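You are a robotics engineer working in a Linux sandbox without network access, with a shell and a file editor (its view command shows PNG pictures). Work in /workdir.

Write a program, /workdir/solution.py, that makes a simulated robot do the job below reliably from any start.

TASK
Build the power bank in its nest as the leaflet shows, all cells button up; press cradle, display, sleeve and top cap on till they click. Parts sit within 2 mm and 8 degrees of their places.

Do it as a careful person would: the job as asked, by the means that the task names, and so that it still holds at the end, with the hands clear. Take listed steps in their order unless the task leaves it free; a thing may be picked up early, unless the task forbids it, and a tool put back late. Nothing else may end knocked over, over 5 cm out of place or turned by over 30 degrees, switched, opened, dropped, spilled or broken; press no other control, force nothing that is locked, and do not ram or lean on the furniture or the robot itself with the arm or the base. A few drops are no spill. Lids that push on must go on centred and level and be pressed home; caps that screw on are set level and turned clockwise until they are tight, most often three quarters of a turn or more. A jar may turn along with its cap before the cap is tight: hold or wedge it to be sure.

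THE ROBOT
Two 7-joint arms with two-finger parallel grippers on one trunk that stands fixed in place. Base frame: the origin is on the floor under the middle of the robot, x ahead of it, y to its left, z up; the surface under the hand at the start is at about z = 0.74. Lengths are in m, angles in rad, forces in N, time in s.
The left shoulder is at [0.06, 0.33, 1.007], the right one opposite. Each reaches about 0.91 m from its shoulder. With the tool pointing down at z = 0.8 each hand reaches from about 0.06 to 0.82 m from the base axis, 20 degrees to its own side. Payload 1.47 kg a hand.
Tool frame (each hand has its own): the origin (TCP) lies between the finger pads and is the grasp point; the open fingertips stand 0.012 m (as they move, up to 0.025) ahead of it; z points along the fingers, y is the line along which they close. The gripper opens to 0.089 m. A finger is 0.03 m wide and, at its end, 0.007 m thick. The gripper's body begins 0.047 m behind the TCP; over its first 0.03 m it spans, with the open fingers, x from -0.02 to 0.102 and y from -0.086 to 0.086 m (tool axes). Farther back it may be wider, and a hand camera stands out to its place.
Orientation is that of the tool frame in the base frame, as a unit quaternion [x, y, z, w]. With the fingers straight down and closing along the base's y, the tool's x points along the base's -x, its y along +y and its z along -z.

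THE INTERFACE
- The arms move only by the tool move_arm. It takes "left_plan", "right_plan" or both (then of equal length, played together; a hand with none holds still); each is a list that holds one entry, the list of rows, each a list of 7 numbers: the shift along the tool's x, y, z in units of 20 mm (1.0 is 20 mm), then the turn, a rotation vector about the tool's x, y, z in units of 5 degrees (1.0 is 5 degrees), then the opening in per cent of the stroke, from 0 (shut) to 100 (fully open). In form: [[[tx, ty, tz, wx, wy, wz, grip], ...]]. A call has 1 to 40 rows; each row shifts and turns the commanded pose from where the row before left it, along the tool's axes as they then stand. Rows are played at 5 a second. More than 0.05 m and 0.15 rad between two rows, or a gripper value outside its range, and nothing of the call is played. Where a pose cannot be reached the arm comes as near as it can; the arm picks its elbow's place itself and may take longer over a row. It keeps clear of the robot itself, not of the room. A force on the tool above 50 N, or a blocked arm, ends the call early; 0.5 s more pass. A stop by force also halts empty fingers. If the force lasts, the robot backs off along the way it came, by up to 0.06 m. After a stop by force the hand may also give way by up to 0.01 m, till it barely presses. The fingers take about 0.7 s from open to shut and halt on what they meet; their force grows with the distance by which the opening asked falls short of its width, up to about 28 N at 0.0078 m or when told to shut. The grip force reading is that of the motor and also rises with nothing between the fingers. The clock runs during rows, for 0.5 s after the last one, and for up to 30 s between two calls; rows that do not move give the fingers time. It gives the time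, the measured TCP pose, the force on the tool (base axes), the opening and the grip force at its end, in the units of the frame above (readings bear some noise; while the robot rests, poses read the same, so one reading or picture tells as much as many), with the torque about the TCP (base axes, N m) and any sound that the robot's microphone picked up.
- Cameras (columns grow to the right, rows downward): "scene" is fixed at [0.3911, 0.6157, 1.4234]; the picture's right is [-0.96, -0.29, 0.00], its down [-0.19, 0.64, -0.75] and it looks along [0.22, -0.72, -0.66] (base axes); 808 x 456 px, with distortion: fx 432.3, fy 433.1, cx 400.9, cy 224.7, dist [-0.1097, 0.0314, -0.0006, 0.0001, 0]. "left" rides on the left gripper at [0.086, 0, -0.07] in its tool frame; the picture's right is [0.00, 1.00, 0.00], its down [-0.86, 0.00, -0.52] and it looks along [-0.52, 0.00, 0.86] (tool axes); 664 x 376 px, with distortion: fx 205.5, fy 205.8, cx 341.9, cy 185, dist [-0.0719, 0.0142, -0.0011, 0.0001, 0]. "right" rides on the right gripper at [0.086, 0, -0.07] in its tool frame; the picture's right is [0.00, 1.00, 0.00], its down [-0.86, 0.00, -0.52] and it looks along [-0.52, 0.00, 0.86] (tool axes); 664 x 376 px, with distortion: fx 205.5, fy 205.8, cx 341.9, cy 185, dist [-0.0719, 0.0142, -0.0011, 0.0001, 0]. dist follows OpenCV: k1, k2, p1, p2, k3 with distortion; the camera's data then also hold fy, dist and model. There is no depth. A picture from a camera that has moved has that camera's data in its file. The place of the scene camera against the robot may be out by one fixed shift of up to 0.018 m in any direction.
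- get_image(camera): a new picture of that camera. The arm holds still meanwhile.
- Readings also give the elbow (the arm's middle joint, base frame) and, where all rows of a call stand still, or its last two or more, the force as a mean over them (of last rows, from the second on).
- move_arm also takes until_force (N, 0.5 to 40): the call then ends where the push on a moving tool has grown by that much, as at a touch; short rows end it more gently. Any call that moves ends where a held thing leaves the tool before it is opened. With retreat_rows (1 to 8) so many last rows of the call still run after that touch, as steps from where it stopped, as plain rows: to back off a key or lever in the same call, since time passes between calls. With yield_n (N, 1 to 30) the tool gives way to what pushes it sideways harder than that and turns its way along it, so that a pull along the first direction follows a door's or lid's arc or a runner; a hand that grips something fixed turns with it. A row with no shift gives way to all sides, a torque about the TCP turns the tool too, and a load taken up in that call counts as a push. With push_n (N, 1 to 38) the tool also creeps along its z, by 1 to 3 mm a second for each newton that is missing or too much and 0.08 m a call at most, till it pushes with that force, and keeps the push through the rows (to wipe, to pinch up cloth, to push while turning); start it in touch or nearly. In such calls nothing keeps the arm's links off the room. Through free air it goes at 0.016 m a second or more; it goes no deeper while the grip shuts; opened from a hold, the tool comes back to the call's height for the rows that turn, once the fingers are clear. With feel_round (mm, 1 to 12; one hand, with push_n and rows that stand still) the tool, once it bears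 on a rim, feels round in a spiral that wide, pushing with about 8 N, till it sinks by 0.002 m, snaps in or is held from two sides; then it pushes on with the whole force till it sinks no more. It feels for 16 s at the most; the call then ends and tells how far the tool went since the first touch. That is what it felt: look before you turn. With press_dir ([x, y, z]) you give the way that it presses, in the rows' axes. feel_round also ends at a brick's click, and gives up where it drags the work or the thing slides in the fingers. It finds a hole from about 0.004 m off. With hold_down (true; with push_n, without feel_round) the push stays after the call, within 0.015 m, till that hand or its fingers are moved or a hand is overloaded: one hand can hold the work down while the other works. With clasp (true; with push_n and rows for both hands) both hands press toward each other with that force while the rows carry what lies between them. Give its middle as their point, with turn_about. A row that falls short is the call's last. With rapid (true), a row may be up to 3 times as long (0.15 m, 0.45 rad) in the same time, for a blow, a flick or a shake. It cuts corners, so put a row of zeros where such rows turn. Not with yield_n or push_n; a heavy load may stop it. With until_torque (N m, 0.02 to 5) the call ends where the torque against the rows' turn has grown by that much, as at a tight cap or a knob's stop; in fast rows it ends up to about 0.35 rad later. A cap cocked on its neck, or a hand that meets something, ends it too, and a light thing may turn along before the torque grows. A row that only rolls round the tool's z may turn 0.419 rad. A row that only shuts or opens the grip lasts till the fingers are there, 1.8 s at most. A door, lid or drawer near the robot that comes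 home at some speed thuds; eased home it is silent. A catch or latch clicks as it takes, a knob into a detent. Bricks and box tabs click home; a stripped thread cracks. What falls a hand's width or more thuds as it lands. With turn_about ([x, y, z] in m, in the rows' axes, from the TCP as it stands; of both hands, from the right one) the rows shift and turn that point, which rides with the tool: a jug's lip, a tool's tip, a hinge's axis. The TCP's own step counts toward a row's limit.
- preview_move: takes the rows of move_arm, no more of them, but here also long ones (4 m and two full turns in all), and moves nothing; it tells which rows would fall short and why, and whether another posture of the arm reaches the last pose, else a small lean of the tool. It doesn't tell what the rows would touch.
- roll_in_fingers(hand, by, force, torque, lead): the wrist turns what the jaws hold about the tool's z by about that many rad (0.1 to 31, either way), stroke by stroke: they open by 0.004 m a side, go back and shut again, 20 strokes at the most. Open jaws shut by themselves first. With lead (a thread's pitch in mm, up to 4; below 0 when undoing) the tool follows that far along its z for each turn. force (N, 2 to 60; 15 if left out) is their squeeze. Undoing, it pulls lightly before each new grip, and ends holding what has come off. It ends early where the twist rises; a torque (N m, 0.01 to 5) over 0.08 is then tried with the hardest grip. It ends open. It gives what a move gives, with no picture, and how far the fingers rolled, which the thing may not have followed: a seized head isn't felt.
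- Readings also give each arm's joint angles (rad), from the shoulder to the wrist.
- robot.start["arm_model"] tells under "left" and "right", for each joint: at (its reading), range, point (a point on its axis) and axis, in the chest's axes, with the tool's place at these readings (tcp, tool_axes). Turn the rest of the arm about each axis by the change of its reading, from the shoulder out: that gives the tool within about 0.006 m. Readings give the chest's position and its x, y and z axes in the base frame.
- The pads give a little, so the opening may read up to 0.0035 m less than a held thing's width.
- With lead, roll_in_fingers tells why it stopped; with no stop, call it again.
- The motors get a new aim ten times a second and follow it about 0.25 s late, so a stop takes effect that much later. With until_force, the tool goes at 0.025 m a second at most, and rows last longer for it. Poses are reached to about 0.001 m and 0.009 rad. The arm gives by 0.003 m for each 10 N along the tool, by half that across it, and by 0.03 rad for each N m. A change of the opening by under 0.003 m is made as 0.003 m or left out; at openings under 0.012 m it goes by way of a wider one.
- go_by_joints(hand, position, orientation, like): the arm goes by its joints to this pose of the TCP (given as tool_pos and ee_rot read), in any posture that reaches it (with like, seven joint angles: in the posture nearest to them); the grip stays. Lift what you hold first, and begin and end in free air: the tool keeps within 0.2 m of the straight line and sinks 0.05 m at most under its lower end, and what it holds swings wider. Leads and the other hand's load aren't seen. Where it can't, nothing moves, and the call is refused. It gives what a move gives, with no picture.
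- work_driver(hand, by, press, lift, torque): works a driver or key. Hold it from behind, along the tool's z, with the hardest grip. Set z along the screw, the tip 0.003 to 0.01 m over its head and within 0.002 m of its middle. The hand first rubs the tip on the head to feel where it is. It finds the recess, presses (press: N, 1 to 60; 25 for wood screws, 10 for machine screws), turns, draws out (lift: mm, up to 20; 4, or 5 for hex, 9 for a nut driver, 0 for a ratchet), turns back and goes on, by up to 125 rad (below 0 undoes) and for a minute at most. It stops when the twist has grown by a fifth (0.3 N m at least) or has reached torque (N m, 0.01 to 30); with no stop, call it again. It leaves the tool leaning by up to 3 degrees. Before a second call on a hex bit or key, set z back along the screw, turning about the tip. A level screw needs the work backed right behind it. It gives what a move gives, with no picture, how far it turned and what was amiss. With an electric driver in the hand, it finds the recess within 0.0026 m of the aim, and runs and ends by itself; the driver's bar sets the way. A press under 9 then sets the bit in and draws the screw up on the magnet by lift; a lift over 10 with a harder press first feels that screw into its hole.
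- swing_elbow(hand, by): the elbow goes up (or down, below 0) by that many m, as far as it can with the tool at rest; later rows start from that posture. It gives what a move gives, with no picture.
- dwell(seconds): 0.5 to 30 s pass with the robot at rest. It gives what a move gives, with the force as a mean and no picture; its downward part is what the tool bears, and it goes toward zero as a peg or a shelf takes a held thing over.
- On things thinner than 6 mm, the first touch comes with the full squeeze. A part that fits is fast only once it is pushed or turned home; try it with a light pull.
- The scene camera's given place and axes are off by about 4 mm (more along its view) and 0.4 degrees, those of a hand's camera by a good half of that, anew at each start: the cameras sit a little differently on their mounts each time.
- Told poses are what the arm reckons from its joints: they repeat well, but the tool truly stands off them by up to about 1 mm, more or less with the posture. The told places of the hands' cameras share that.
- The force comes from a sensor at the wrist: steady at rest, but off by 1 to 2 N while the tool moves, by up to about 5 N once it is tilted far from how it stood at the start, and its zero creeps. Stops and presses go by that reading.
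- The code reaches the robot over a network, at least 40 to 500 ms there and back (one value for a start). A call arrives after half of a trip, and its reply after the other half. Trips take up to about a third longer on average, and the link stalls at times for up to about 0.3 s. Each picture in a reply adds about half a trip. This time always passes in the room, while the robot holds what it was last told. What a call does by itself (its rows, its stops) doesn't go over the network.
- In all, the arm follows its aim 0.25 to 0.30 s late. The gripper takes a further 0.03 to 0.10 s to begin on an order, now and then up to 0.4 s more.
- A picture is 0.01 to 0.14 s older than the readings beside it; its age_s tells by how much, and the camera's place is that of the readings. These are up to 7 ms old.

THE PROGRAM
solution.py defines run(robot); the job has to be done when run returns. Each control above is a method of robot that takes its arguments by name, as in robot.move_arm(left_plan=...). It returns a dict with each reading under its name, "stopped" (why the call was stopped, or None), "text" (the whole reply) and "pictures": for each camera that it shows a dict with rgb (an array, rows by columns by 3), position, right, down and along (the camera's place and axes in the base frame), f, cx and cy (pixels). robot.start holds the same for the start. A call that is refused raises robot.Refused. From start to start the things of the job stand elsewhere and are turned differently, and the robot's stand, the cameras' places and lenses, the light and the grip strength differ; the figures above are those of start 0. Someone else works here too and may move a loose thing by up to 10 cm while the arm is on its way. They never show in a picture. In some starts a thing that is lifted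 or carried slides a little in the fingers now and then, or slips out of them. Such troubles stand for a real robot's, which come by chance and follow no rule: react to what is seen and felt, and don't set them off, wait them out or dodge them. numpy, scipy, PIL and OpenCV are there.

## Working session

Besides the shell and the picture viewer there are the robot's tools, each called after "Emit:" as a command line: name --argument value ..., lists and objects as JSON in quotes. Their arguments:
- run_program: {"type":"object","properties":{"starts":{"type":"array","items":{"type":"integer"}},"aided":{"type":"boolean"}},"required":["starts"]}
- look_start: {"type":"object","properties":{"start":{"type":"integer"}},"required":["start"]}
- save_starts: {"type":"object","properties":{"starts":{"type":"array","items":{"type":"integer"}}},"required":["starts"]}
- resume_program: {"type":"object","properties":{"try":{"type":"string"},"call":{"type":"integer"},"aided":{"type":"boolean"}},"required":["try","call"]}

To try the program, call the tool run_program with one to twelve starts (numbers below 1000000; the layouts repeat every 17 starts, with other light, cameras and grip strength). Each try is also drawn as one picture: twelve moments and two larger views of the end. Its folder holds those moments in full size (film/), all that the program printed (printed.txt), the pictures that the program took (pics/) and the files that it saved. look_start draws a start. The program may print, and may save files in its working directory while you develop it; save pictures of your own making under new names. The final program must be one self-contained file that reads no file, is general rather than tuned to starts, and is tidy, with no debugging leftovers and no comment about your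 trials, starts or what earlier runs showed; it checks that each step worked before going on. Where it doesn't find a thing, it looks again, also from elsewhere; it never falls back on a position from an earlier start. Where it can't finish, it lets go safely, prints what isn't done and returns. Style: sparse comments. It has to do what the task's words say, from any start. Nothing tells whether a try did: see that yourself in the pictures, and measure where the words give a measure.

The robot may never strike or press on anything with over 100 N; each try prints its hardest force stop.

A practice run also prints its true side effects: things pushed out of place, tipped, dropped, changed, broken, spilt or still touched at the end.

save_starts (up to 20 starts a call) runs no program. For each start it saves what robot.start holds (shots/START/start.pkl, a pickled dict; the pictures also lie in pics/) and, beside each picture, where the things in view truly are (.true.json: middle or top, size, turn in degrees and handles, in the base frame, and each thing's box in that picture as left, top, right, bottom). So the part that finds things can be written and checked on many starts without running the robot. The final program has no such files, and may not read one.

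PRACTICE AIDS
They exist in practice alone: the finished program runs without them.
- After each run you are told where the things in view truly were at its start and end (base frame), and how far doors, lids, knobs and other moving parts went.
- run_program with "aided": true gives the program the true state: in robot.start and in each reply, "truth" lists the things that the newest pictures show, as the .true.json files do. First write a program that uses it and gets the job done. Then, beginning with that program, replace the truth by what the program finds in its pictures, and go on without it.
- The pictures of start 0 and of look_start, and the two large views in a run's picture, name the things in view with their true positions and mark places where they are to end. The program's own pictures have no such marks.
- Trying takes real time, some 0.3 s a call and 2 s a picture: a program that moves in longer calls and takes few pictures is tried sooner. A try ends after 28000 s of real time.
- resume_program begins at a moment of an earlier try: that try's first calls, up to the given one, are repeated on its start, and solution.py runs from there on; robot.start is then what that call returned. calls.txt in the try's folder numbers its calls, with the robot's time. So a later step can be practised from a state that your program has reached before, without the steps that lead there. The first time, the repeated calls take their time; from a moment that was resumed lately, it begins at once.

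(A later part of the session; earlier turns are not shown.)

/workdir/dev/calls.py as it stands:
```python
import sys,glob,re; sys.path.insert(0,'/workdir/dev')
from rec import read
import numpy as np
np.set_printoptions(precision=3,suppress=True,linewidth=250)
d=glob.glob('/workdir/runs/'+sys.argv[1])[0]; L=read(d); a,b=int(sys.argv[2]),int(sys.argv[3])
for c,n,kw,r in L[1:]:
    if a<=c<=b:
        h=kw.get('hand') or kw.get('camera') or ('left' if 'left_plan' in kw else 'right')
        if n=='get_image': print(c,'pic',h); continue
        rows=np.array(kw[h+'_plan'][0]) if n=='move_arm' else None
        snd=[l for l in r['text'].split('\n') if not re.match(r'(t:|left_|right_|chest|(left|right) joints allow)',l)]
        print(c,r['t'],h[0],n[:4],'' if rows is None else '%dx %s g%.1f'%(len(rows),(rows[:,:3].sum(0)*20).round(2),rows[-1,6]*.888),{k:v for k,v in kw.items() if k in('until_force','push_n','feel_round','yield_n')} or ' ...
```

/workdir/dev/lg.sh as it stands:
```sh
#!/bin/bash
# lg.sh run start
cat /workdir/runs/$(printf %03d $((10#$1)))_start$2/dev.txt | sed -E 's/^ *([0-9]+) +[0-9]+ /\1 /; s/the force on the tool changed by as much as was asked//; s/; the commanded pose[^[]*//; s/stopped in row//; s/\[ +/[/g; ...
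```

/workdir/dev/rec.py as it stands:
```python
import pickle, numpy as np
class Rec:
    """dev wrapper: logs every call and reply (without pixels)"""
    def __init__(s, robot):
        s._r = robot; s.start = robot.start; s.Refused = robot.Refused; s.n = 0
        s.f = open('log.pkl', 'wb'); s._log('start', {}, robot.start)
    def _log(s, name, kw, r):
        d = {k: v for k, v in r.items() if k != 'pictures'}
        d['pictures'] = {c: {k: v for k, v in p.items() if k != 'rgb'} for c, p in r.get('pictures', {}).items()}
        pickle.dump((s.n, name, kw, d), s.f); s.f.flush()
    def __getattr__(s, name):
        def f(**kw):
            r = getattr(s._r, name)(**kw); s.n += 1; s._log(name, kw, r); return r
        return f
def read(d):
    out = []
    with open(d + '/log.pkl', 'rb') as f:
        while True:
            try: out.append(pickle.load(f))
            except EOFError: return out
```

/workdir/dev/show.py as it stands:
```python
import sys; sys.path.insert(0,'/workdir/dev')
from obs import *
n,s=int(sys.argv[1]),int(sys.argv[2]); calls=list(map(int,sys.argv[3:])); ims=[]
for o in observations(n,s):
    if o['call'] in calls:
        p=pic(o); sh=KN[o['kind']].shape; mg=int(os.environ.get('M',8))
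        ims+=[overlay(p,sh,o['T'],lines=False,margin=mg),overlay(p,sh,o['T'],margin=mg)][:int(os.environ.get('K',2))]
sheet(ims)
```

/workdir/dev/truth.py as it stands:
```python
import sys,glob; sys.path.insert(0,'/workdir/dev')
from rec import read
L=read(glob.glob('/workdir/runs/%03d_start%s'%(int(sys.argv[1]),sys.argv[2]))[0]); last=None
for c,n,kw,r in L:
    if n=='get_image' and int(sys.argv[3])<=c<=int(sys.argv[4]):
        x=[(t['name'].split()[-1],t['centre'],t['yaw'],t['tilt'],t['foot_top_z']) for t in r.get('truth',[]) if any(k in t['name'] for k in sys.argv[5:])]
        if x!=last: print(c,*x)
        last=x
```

```bash
cd /workdir; W=200 python3 dev/calls.py 020_start15 382 388; echo; W=125 dev/lg.sh 17 14 | sed -n '/STEP 10/,$p' | grep -v "found" | head -70
```

```text
382 633.9 r move 5x [  0.24   0.12 -43.  ] g51.0  [567.9  61.8 839.3] [-0.3, -0.6, 0.2] w51.2  
383 635.6 r move 2x [0. 0. 0.] g38.0  [568.6  61.8 840.1] [1.9, 0.3, 0.4] w46.7  
384 636.7 r move 7x [  0.17   0.09 -30.  ] g38.0 {'until_force': 3} [568.6  61.7 839.9] [1.1, 0.2, 0.6] w46.7  stopped in row 2 (right hand): the force on the tool changed by as much as was asked; the commanded pose now lies on the row's line, as far along as the tool got
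385 637.7 r move 7x [  0.17   0.09 -30.  ] g38.0 {'until_force': 3} [568.7  61.7 840. ] [1.2, 0.2, 0.7] w46.7  stopped in row 2 (right hand): the force on the tool changed by as much as was asked; the commanded pose now lies on the row's line, as far along as the tool got
386 638.7 r move 7x [  0.17   0.09 -30.  ] g38.0 {'until_force': 3} [568.7  61.7 840.5] [0.9, -0.3, 0.4] w46.7  stopped in row 2 (right hand): the force on the tool changed by as much as was asked; the commanded pose now lies on the row's line, as far along as the tool got
387 640.8 r move 4x [   0.61    0.3  -107.27] g38.0  [568.4  62.7 948.4] [-0.2, -0.5, 0.1] w46.7  
388 643.0 r go_b   [ 553.2 -218.6  947.3] [-0.4, -0.2, -0.5] w46.7  

221 == STEP 10 spacer cpu 49
221 grasp right direct 4.9 [-0. -0. 16.7] 0 83
223 sight spacer 0.82 [0.28 0.87 -0.15 -0. 0. -0.05] [633.99 -54.78 755.97] 0.0 1
225 last look 0.77 [0.2 0.1 -0.28 -0.26 0.22 0.16]
230 gripped 83.3 [0.03 0.82 0.07] [0.3 0. 0.5]
234 in hand spacer [0.69 0.69 0.69] [-0.28 -0.01 0.34 0. -0.29 -0.09]
234 track cradle 0.73 [0.29 0.13 -0.03 0.09] [0.09 -0.3 -0.32]
236 in hand spacer [0.72 0.72 0.72] [-0.15 -0.02 0.15 -0.03 0.29 -0.03]
237 lower [0.97 0.37 6.41] [-0.2 -0.2 0.8]
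238 FEEL [0.87 0.67 -0.29] [-0.1 -0.1 1.] ): it sank and bears again, or is held fro
240 track cradle 0.65 [-0.2 0.29 0.05 0.08] [-0.11 -0. -0.24]
240 inspect spacer 0.64 [-0.05 -0.14 -0.55 -0.19 -0.28 0.14]
240 == STEP 11 contact bar cpu 54
240 grasp left direct 1.7 [-0. 0. 28.64] 0 2
245 sight contact bar 0.88 [-0.09 0.63 -0.02 0. 0. -0.08] [529.81 220.16 758.05] 0.0 1
247 last look 0.74 [0.31 0.13 -0.02 -0. 0.24 0.06]
252 gripped 2.1 [0.14 0.46 -0.37] [0.2 0. -0.8]
256 in hand contact bar [0.58 0.58 0.58] [0.4 -0.1 0.01 0.23 -0.02 -0.07]
256 track spacer 0.53 [0.01 0.33 -0.12 -0.27] [-0.05 0.12 -0.37]
258 in hand contact bar [0.62 0.69 0.69] SLID [0.31 0.04 -2.14 -0.12 0.05 0.04]
259 lower [0.18 -0.3 2.13] [0.4 -0.1 -0.4]
260 FEEL [0.38 -1.4 1.23] [0.3 0.4 2.9] 
262 track spacer 0.56 [-0.29 -0.07 -0.01 -0.23] [-0.35 0.05 -0.6]
262 inspect contact bar 0.48 [0.11 0.3 0.39 -0.08 -0.48 -1.3]
262 == STEP 12 contact bar cpu 55
262 grasp left direct 1.7 [-0. 0. 28.64] 0 2
265 sight contact bar 0.87 [0.39 0.2 -0.03 0. 0. -0.24] [485.07 220.53 758.04] 0.0 1
267 last look 0.71 [-0.08 0.07 -0.01 -0.01 0.17 0.17]
269 gripped 2.1 [0.31 0.03 -0.17] [0.5 0. -0.4]
273 in hand contact bar [0.57 0.56 0.57] [0.49 0.04 0.01 -0.12 -0.04 0.02]
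273 track spacer 0.57 [0.16 -0.07 -0.1 0.17] [-0.19 -0.02 -0.43]
275 in hand contact bar [0.63 0.7 0.7] SLID [0.33 0.11 -2.5 -0.2 0.04 0.03]
276 lower [0.46 -0.81 2.59] [0. 0.2 -0.2]
277 FEEL [1.56 -1.41 1.59] [0.1 0.4 3.2] 
280 in hand contact bar [0.58 0.58 0.58] [-0.02 -0.02 -0.01 0.03 0.04 -0.01]
280 track spacer 0.36 [1.07 1.49 0.01 0.22] [0.89 1.46 -0.21]
282 in hand contact bar [0.63 0.63 0.63] [0.05 -0.02 -0.01 0.03 0.08 -0.05]
283 lower [0.11 -0.88 11.9] [0.2 0.1 -0.1]
284 FEEL [-0.49 -1.78 11.7] [0.3 0.8 2.6] 
287 in hand contact bar [0.61 0.61 0.61] [0.04 -0.03 -0. 0.03 0.02 -0.01]
287 track spacer 0.39 [1.03 0.43 -0.01 -0.26] [1.92 1.89 -0.46]
289 in hand contact bar [0.59 0.6 0.6] [0.1 -0.03 -0.01 0.07 0.05 -0.05]
290 lower [0.24 -0.06 11.71] [0.2 0.3 0.]
291 FEEL [0.44 -1.46 11.41] [0.2 0.5 2.3] 
294 in hand contact bar [0.61 0.61 0.61] [-0.05 0.02 -0. -0.05 0.04 0.02]
294 track spacer 0.39 [0.89 -0.13 -0.01 -0.15] [2.8 1.75 -0.61]
296 in hand contact bar [0.63 0.64 0.64] [0.05 -0.06 -0.01 0.08 0.05 -0.06]
297 lower [-0.7 -0.48 11.52] [0.1 0.3 -0.5]
298 FEEL [-1.7 -0.18 11.32] [0.2 0. 3.1] 
299 TROUBLE the contact bar does not go in
303 in hand contact bar [0.71 0.71 0.71] [0.05 -0.03 -0.01 0.03 0.1 -0.02]
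305 set down [-0.49 -0.23 -1.83] [0.1 0.5 -0.6]
332 == STEP 12 contact bar cpu 64
332 grasp left direct 1.7 [-0. 0. 28.64] 0 2
337 sight contact bar 0.87 [0. 0.18 0.02 0. -0. 0.] [485.63 221.72 758.08] 0.0 1
339 last look 0.72 [0.19 -0.25 -0.02 -0. 0.25 0.09]
341 gripped 2.1 [-0.2 -0.21 -0.17] [0.4 0.6 -0.7]
345 in hand contact bar [0.59 0.6 0.6] [-0.09 0.21 -0.01 -0.45 0.09 0.13]
345 track spacer 0.37 [1.2 0.39 -0.01 0.06] [4.01 2.14 -0.55]
347 in hand contact bar [0.6 0.62 0.63] [-0.07 0.04 -0.01 -0.09 0.11 -0.]
348 lower [0.28 -0.19 10.13] [0. 0.5 -0.5]
349 FEEL [-0.72 -0.59 9.73] [0.9 -0.1 3.5] 
352 in hand contact bar [0.57 0.57 0.57] [0.05 -0.07 0. 0.15 -0.01 -0.06]
352 track spacer 0.37 [1.33 -0.32 -0.01 -0.24] [5.33 1.8 -0.79]
354 in hand contact bar [0.66 0.68 0.68] [0.06 -0.12 -0.01 0.23 0.09 -0.14]
355 lower [-0.71 -0.3 9.63] [0.2 0.5 0.1]
356 FEEL [-0.61 -1. 9.53] [0.5 0.4 2.9] 
359 in hand contact bar [0.58 0.58 0.58] [0.03 0.05 -0. -0.11 0.02 0.02]
359 track spacer 0.38 [1.59 0.37 0.01 -0.32] [6.92 2.15 -1.11]
361 in hand contact bar [0.69 0.69 0.7] [-0.05 -0.08 -0.02 0.14 0.13 -0.09]
```

```bash
cd /workdir; cat dev/obs.py | head -60; M=14 python3 dev/show.py 17 14 273 275 280; python3 dev/truth.py 17 14 255 300 spacer bar; python3 dev/calls.py 017_start14 274 280
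```

```text
import sys; sys.path.insert(0,'/workdir/dev')
from lib import *
KN={k.name:k for k in (*KINDS,BASE)}
def observations(n,s=None):
    """[(record, picture)] of a logged run"""
    d=rundir(n,s); S={x[0]:x for x in shots(n,s)}; out=[]
    with open(d+'/obs.pkl','rb') as f:
        while True:
            try: o=pickle.load(f)
            except EOFError: break
            if o['call'] in S and o['who']!='calibrate':
                x=S[o['call']]; o['hand']=x[1]; o['shot']=x; out.append(o)
    return out
def pic(o): return rawpic(o['shot'],o['mounts'][o['hand']])
def cover(o): return quads_of([Thing(KN[n],T) for n,T in o['others'] if norm(T[:3,3]-o['T'][:3,3])<0.16])
256 ('spacer', [0.57, -0.035, 0.825], 90.0, 0, [0.815, 0.835]) ('bar', [0.485, 0.22, 0.758], -90.0, 0, [0.754, 0.762]) ('bar', [0.58, 0.025, 0.877], -90.0, 1, [0.873, 0.881])
258 ('spacer', [0.57, -0.035, 0.825], 90.0, 0, [0.815, 0.835]) ('bar', [0.485, 0.22, 0.758], -90.0, 0, [0.754, 0.762]) ('bar', [0.58, -0.035, 0.842], -90.0, 1, [0.838, 0.846])
262 ('spacer', [0.57, -0.035, 0.825], 90.0, 0, [0.815, 0.835]) ('bar', [0.485, 0.22, 0.758], -90.0, 0, [0.754, 0.762]) ('bar', [0.58, -0.035, 0.828], -90.0, 0, [0.824, 0.832])
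273 ('spacer', [0.57, -0.035, 0.825], 90.0, 0, [0.815, 0.835]) ('bar', [0.561, 0.025, 0.878], -90.0, 2, [0.873, 0.882]) ('bar', [0.58, -0.035, 0.828], -90.0, 0, [0.824, 0.832])
275 ('spacer', [0.57, -0.035, 0.825], 90.0, 0, [0.815, 0.835]) ('bar', [0.56, -0.034, 0.843], -90.0, 1, [0.839, 0.847]) ('bar', [0.58, -0.035, 0.828], -90.0, 0, [0.824, 0.832])
280 ('spacer', [0.569, -0.005, 0.833], 126.0, 2, [0.821, 0.845]) ('bar', [0.558, 0.025, 0.876], -89.0, 1, [0.872, 0.881]) ('bar', [0.578, 0.001, 0.835], -54.0, 2, [0.829, 0.84])
282 ('spacer', [0.57, -0.005, 0.833], 126.0, 2, [0.821, 0.845]) ('bar', [0.561, -0.035, 0.839], -89.0, 1, [0.835, 0.843]) ('bar', [0.578, 0.001, 0.835], -54.0, 2, [0.829, 0.84])
287 ('spacer', [0.57, -0.007, 0.834], 123.0, 4, [0.821, 0.847]) ('bar', [0.56, 0.024, 0.877], -89.0, 1, [0.872, 0.881]) ('bar', [0.578, -0.001, 0.836], -57.0, 4, [0.829, 0.842])
289 ('spacer', [0.57, -0.007, 0.834], 124.0, 2, [0.822, 0.845]) ('bar', [0.561, -0.036, 0.838], -89.0, 1, [0.834, 0.843]) ('bar', [0.578, -0.001, 0.835], -56.0, 2, [0.83, 0.841])
294 ('spacer', [0.571, -0.009, 0.834], 122.0, 4, [0.821, 0.846]) ('bar', [0.56, 0.022, 0.877], -89.0, 1, [0.872, 0.882]) ('bar', [0.579, -0.003, 0.836], -58.0, 4, [0.829, 0.842])
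296 ('spacer', [0.57, -0.008, 0.834], 122.0, 3, [0.821, 0.846]) ('bar', [0.561, -0.036, 0.839], -89.0, 2, [0.834, 0.844]) ('bar', [0.579, -0.002, 0.836], -58.0, 3, [0.829, 0.842])
274 436.1 l move 5x [59.64  0.19 34.62] g0.0  [560.3 -35.4 868.4] [0.3, -0.2, -0.8] w2.1  
275 pic left
276 439.5 l move 16x [-0.23  0.07 21.5 ] g0.0 {'until_force': 3} [560.8 -35.4 853.1] [0.0, 0.2, -0.2] w2.1  stopped in row 13 (left hand): the force on the tool changed by as much as was asked; the commanded pose now l
277 456.7 l move 2x [0. 0. 0.] g0.0 {'push_n': 4, 'feel_round': 2.5} [561.9 -36.  852.1] [0.1, 0.4, 3.2] w2.1  the left tool went since the first touch: [0.0008, -0.0006, -0.0009]
278 457.8 l move 3x [ -0.04  -0.08 -13.41] g0.0  [561.4 -36.  864.1] [0.4, 0.2, -1.2] w2.1  
279 459.4 l move 5x [-60.47   2.67 -37.17] g0.0  [557.7  23.4 900.8] [0.4, -0.4, -1.2] w2.1  
280 pic left
```

View /tmp/a.png

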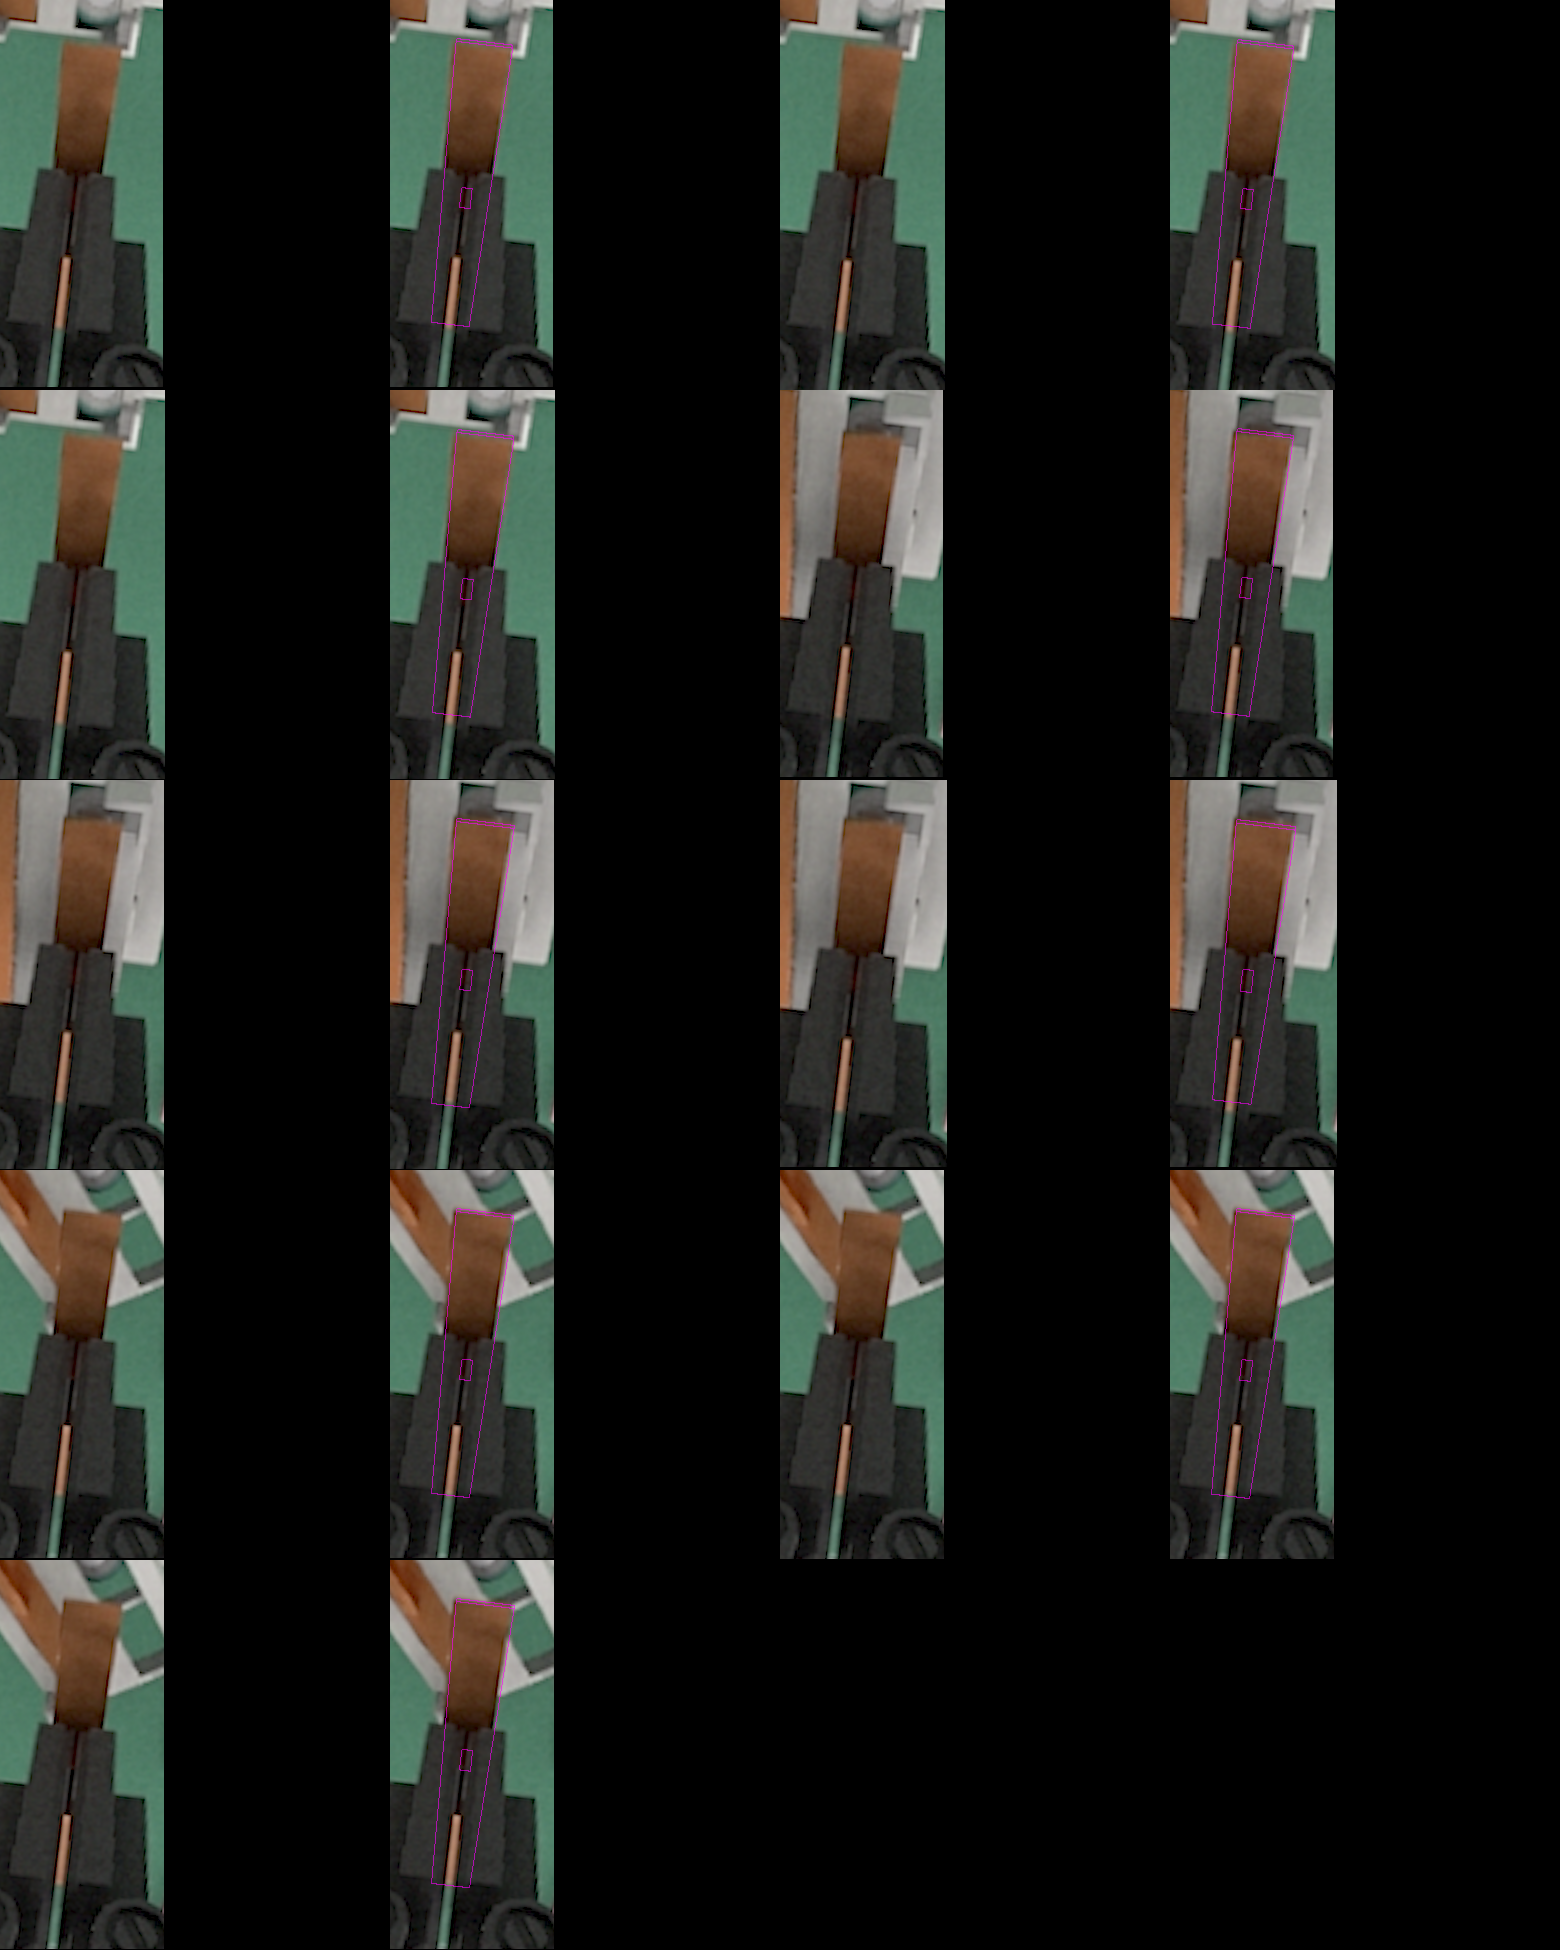

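```bash
cd /workdir; W=115 dev/lg.sh 17 4 | sed -n '/STEP 10/,$p' | grep -v "found" | head -44; python3 dev/truth.py 17 4 225 300 spacer bar | cut -c1-230 | head -14
```

```text
222 == STEP 10 spacer cpu 39
222 grasp left direct 2.1 [2.71 0. 25.75] 10 42
229 sight spacer 0.79 [0.01 0.53 -0.65 0.59 -0.58 -0.] [746.57 129.61 755.04] 0.8 2
231 last look 0.77 [0.57 -0.26 0.41 -0. -0.75 -0.08]
233 gripped 42.4 [0.47 -0.11 -0.65] [-1.1 1.5 3.]
237 in hand spacer [0.62 0.62 0.62] [0.07 -0.02 -0.01 -0.03 -0.15 0.04]
237 track cradle 0.7 [-0.09 0.16 -0. 0.04] [0.11 -0.07 -0.56]
239 in hand spacer [0.64 0.65 0.65] [0.05 0.01 -0.06 -0.5 0.02 -0.06]
240 lower [0.12 0.2 -0.07] [-0.8 0.6 0.7]
242 track cradle 0.54 [0.26 -0.05 0. 0.25] [0.37 -0.12 -0.31]
242 inspect spacer 0.5 [-0.06 -0.06 -0.57 0.26 0.34 -0.14]
242 == STEP 11 contact bar cpu 41
242 grasp left direct 4.2 [12. 0. 28.84] 0 2
245 sight contact bar 0.86 [-0.27 0.75 0.01 -0. 0. -0.13] [579.59 170.32 757.66] 0.0 1
247 last look 0.76 [0.22 -0.17 0.03 0.01 -0.22 0.1]
249 gripped 2.0 [0.13 -0.38 -0.07] [-0.7 0.9 -0.1]
253 in hand contact bar [0.65 0.68 0.69] SLID [0.49 0.03 -2.52 -0.12 0.05 0.1]
253 track spacer 0.48 [0.08 0.22 -0.1 -0.1] [0.27 0.13 -0.55]
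255 in hand contact bar [0.68 0.69 0.7] [0.11 0.03 -0.02 -0.14 0.15 -0.]
256 lower [0.66 -0.01 1.83] [-0.9 1. 0.3]
257 FEEL [1.06 -0.81 1.33] [-1.3 1.4 4.9] 
260 in hand contact bar [0.42 0.57 0.6] SLID [-0.03 -0.14 -6.13 0.19 0.09 -0.09]
260 track spacer 0.42 [1.09 0.65 0.01 0.07] [1.36 0.77 -0.48]
262 in hand contact bar [0.54 0.54 0.54] [0.54 -0.09 0.01 -0.07 -0.18 0.03]
263 lower [-0.28 -1.27 8.85] [-0.9 0.7 0.3]
264 FEEL [-1.78 -1.37 6.05] [-0.7 0.2 3.2] 
265 lower [-0.1 0.2 6.05] [-0.7 0.8 1.4]
266 FEEL [-0.4 -0.7 5.55] [-0.5 1.5 4.1] 
269 in hand contact bar [0.64 0.65 0.65] [0.59 -0.03 0.03 0. -0.35 -0.05]
269 track spacer 0.44 [0.65 0.84 0. 0.44] [2.02 1.61 -0.04]
271 in hand contact bar [0.69 0.73 0.73] SLID [-0.37 0. 2.22 0.06 0.02 0.11]
272 lower [-0.58 0.31 3.41] [-0.8 0.8 0.7]
273 FEEL [-0.38 -1.09 3.51] [-0.8 1.2 3.2] 
276 in hand contact bar [0.64 0.64 0.64] [-0.14 -0. -0.01 -0.01 0.05 -0.03]
276 track spacer 0.45 [0.05 0.18 0.01 0.14] [2.06 1.79 0.11]
278 in hand contact bar [0.71 0.72 0.72] [0.08 0.02 0.01 -0. -0.14 0.01]
279 lower [0.17 -0.34 3.11] [-0.9 0.7 0.7]
280 FEEL [0.77 -1.54 3.31] [-0.7 0.5 3.7] 
281 TROUBLE the contact bar does not go in
285 in hand contact bar [0.71 0.7 0.7] [-0.08 0.01 -0.01 0.01 0.05 -0.03]
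287 set down [-0.13 -0.65 -3.91] [-1. 0.7 0.5]
314 == STEP 11 contact bar cpu 50
314 grasp left direct 4.2 [12. 0. 28.84] 0 2
319 sight contact bar 0.86 [-0.1 0.15 0. -0. 0. -0.19] [580.8 171.62 757.65] 0.0 1
227 ('spacer', [0.747, 0.129, 0.756], -40.0, 0, [0.746, 0.766]) ('bar', [0.535, 0.17, 0.758], -90.0, 0, [0.754, 0.762]) ('bar', [0.58, 0.17, 0.758], -90.0, 0, [0.754, 0.762])
237 ('spacer', [0.62, -0.017, 0.864], -91.0, 0, [0.854, 0.874]) ('bar', [0.535, 0.17, 0.758], -90.0, 0, [0.754, 0.762]) ('bar', [0.58, 0.17, 0.758], -90.0, 0, [0.754, 0.762])
239 ('spacer', [0.619, -0.085, 0.838], -91.0, 0, [0.828, 0.848]) ('bar', [0.535, 0.17, 0.758], -90.0, 0, [0.754, 0.762]) ('bar', [0.58, 0.17, 0.758], -90.0, 0, [0.754, 0.762])
242 ('spacer', [0.62, -0.085, 0.825], -90.0, 0, [0.815, 0.835]) ('bar', [0.535, 0.17, 0.758], -90.0, 0, [0.754, 0.762]) ('bar', [0.58, 0.17, 0.758], -90.0, 0, [0.754, 0.762])
253 ('spacer', [0.62, -0.085, 0.825], -90.0, 0, [0.815, 0.835]) ('bar', [0.535, 0.17, 0.758], -90.0, 0, [0.754, 0.762]) ('bar', [0.63, -0.037, 0.877], -90.0, 2, [0.873, 0.881])
255 ('spacer', [0.62, -0.085, 0.825], -90.0, 0, [0.815, 0.835]) ('bar', [0.535, 0.17, 0.758], -90.0, 0, [0.754, 0.762]) ('bar', [0.63, -0.085, 0.841], -91.0, 1, [0.837, 0.845])
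260 ('spacer', [0.665, -0.018, 0.761], 0.0, 14, [0.746, 0.775]) ('bar', [0.535, 0.17, 0.758], -90.0, 0, [0.754, 0.762]) ('bar', [0.63, -0.039, 0.877], -90.0, 10, [0.866, 0.887])
262 ('spacer', [0.665, -0.018, 0.761], 0.0, 14, [0.746, 0.775]) ('bar', [0.535, 0.17, 0.758], -90.0, 0, [0.754, 0.762]) ('bar', [0.63, -0.087, 0.833], -90.0, 7, [0.824, 0.842])
269 ('spacer', [0.665, -0.018, 0.761], 0.0, 14, [0.746, 0.775]) ('bar', [0.535, 0.17, 0.758], -90.0, 0, [0.754, 0.762]) ('bar', [0.63, -0.038, 0.878], -89.0, 1, [0.874, 0.883])
271 ('spacer', [0.665, -0.018, 0.761], 0.0, 14, [0.746, 0.775]) ('bar', [0.535, 0.17, 0.758], -90.0, 0, [0.754, 0.762]) ('bar', [0.63, -0.084, 0.835], -89.0, 0, [0.831, 0.839])
276 ('spacer', [0.665, -0.018, 0.761], 0.0, 14, [0.746, 0.775]) ('bar', [0.535, 0.17, 0.758], -90.0, 0, [0.754, 0.762]) ('bar', [0.631, -0.039, 0.878], -89.0, 0, [0.875, 0.882])
278 ('spacer', [0.665, -0.018, 0.761], 0.0, 14, [0.746, 0.775]) ('bar', [0.535, 0.17, 0.758], -90.0, 0, [0.754, 0.762]) ('bar', [0.632, -0.086, 0.837], -89.0, 0, [0.833, 0.841])
285 ('spacer', [0.665, -0.017, 0.761], 0.0, 14, [0.746, 0.775]) ('bar', [0.535, 0.17, 0.758], -90.0, 0, [0.754, 0.762]) ('bar', [0.58, 0.172, 0.857], -90.0, 0, [0.853, 0.861])
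291 ('spacer', [0.665, -0.017, 0.761], 0.0, 14, [0.746, 0.775]) ('bar', [0.535, 0.17, 0.758], -90.0, 0, [0.754, 0.762]) ('bar', [0.581, 0.172, 0.758], -90.0, 0, [0.754, 0.762])
```

```bash
cd /workdir; W=115 dev/lg.sh 17 16 | sed -n '/STEP 10/,$p' | head -40; python3 dev/truth.py 17 16 250 400 spacer | cut -c1-230 | head; echo; W=150 dev/lg.sh 17 5 | sed -n '/STEP 16/,$p' | head -40
```

```text
256 == STEP 10 spacer cpu 50
256 grasp left direct 0.6 [-0. 0. 26.02] 0 42
261 sight spacer 0.84 [-0.19 -0.22 -0.04 0. 0. -0.14] [707.5 96.9 754.03] 0.0 1
263 last look 0.77 [-0.02 -0.23 -0.01 0.2 0.14 0.15]
266 gripped 42.4 [0.49 0.08 0.09] [-0.7 -0.6 0.6]
267 TROUBLE the spacer slipped out of the fingers
294 found spacer hard 0.9 0.02 [707.93 96.67 846.68] 0
294 found spacer hard 0.67 0.82 [707.52 96.19 754.07] 0
294 == STEP 10 spacer cpu 62
294 grasp left direct 0.6 [-0. 0. 26.02] 0 42
299 sight spacer 0.84 [-0.2 0.04 -0.06 0. 0. -0.06] [707.68 96.07 754.] 0.0 1
301 last look 0.79 [0.06 -0.25 0. 0.21 0.16 0.03]
304 gripped 42.4 [-0.44 -0.07 0.09] [-0.7 -0.8 0.5]
308 in hand spacer [0.67 0.67 0.67] [-0.27 -0.01 0.09 -0.42 0.3 0.05]
308 track cradle 0.73 [0.23 -0.35 0.02 -0.05] [-0.43 -0.08 0.21]
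310 in hand spacer [0.67 0.67 0.67] [-0.04 0.01 0.06 0. -0.05 0.01]
311 lower [0.2 -0.1 -0.04] [-0.7 -0.7 1.1]
313 track cradle 0.68 [-0.01 0.09 -0.01 0.02] [-0.45 0.01 0.23]
313 inspect spacer 0.6 [0.1 -0.02 0.03 -0.26 -0.36 0.16]
313 == STEP 11 contact bar cpu 64
313 grasp left direct 1.6 [-0. 0. 28.64] 0 2
316 sight contact bar 0.88 [0.02 -0.08 0.02 0. 0. -0.1] [578.75 319.69 756.03] 0.0 1
318 last look 0.76 [0.41 0.43 -0.02 -0. 0.22 -0.11]
322 gripped 1.9 [0.27 0.23 -0.09] [-0.7 -0.8 0.4]
326 in hand contact bar [0.59 0.59 0.6] [0.36 0.05 0. -0.07 -0.01 0.02]
326 track spacer 0.55 [0.04 0.08 -0.16 -0.08] [-0.18 -0.02 0.31]
328 in hand contact bar [0.64 0.7 0.72] SLID [0.31 0.09 -2.47 -0.15 0.04 0.08]
329 lower [0.62 -0.24 2.46] [-0.6 -0.9 1.1]
330 FEEL [1.22 -1.04 1.66] [-0.8 -0.7 4.] 
333 in hand contact bar [0.61 0.61 0.62] [-0.05 -0.04 -0.01 0.02 0.05 -0.04]
333 track spacer 0.41 [0.62 1.4 -0.01 0.13] [0.43 1.38 0.45]
335 in hand contact bar [0.48 0.48 0.48] [0.16 -0.1 -0. 0.15 0.01 -0.03]
336 lower [0.2 0.16 1.57] [-0.6 -0.6 1.1]
337 FEEL [0.2 -2.14 1.17] [-0.3 -0.1 3.9] 
339 track spacer 0.41 [-1.63 1.34 0.02 -0.48] [-1.22 2.71 -0.03]
339 inspect contact bar 0.63 [0.54 0.43 -0.56 -0.01 -0.39 1.19]
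339 == STEP 12 contact bar cpu 65
339 grasp left direct 1.6 [-0. 0. 28.64] 0 2
342 sight contact bar 0.87 [0.25 -0.04 -0.01 -0. 0. -0.11] [533.66 319.93 756.] 0.0 1
344 last look 0.74 [0.2 -0.66 0. -0.01 0.1 0.02]
251 ('spacer', [0.709, 0.097, 0.756], 156.0, 0, [0.746, 0.766])
271 ('spacer', [0.709, 0.097, 0.756], 155.0, 0, [0.746, 0.766])
308 ('spacer', [0.62, 0.125, 0.875], 90.0, 0, [0.865, 0.885])
310 ('spacer', [0.62, 0.066, 0.837], 90.0, 0, [0.827, 0.848])
313 ('spacer', [0.62, 0.065, 0.825], 90.0, 0, [0.815, 0.835])
333 ('spacer', [0.663, 0.151, 0.756], 145.0, 180, [0.746, 0.766])

324 == STEP 16 sleeve cpu 46
324 grasp left STAGE 43.4 [42.9 5.69 93.34] 45 2
330 sight sleeve 0.61 [-1.47 -1.7 -1.44 0.39 0.07 -1.27] [446.53 -135.24 767.83] 90.4 2
332 last look 0.62 [0.4 0.67 0.11 0.58 -0.44 -0.07]
336 gripped 1.5 [0.31 -0.04 0.12] [0.1 -1.2 0.8]
337 >>> REFUSED go_by_joints it found no way there; nothing moved
340 in hand sleeve [0.69 0.69 0.69] [-0.24 0.19 -0.28 -0.39 1.41 -0.16]
342 >>> REFUSED move_arm row 1 steps farther than a row can; nothing moved
342 Traceback (most recent call last):
 File "solution.py", line 1621, in run
 action()
 ~~~~~~^^
 File "solution.py", line 1609, in build
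 if self.advance(step):
 ~~~~~~~~~~~~^^^^^^
 File "solution.py", line 1580, in advance
 self.set_down(arm, grasp.goal)
 ~~~~~~~~~~~~~^^^^^^^^^^^^^^^^^
 File "solution.py", line 1474, in set_down
 arm.move(raised(tool, -0.004), stride=1.2 * MM, until_force=2)
 ~~~~~~~~^^^^^^^^^^^^^^^^^^^^^^^^^^^^^^^^^^^^^^^^^^^^^^^^^^^^^^
 File "solution.py", line 694, in move
 self.play(poses[i:i + 40], **options)
 ~~~~~~~~~^^^^^^^^^^^^^^^^^^^^^^^^^^^^
 File "solution.py", line 672, in play
 self.read(self.robot.move_arm(**{self.hand + '_plan': [np.round(rows, 6).tolist()]}, **options))
 ~~~~~~~~~~~~~~~~~~~^^^^^^^^^^^^^^^^^^^^^^^^^^^^^^^^^^^^^^^^^^^^^^^^^^^^^^^^^^^^^^^^^^
 File "solution.py", line 1645, in f
 try: r = getattr(s._r, name)(**kw)
 ~~~~~~~~~~~~~~~~~~~^^^^^^
 ~~~~~~~~~~~~^^
Refused: row 1 steps farther than a row can; nothing moved

343 >>> REFUSED go_by_joints it found no way there; nothing moved
346 in hand sleeve [0.67 0.67 0.67] [0.14 -0.01 -0.13 -0.06 -0.1 -0.02]
348 >>> REFUSED move_arm row 1 steps farther than a row can; nothing moved
```

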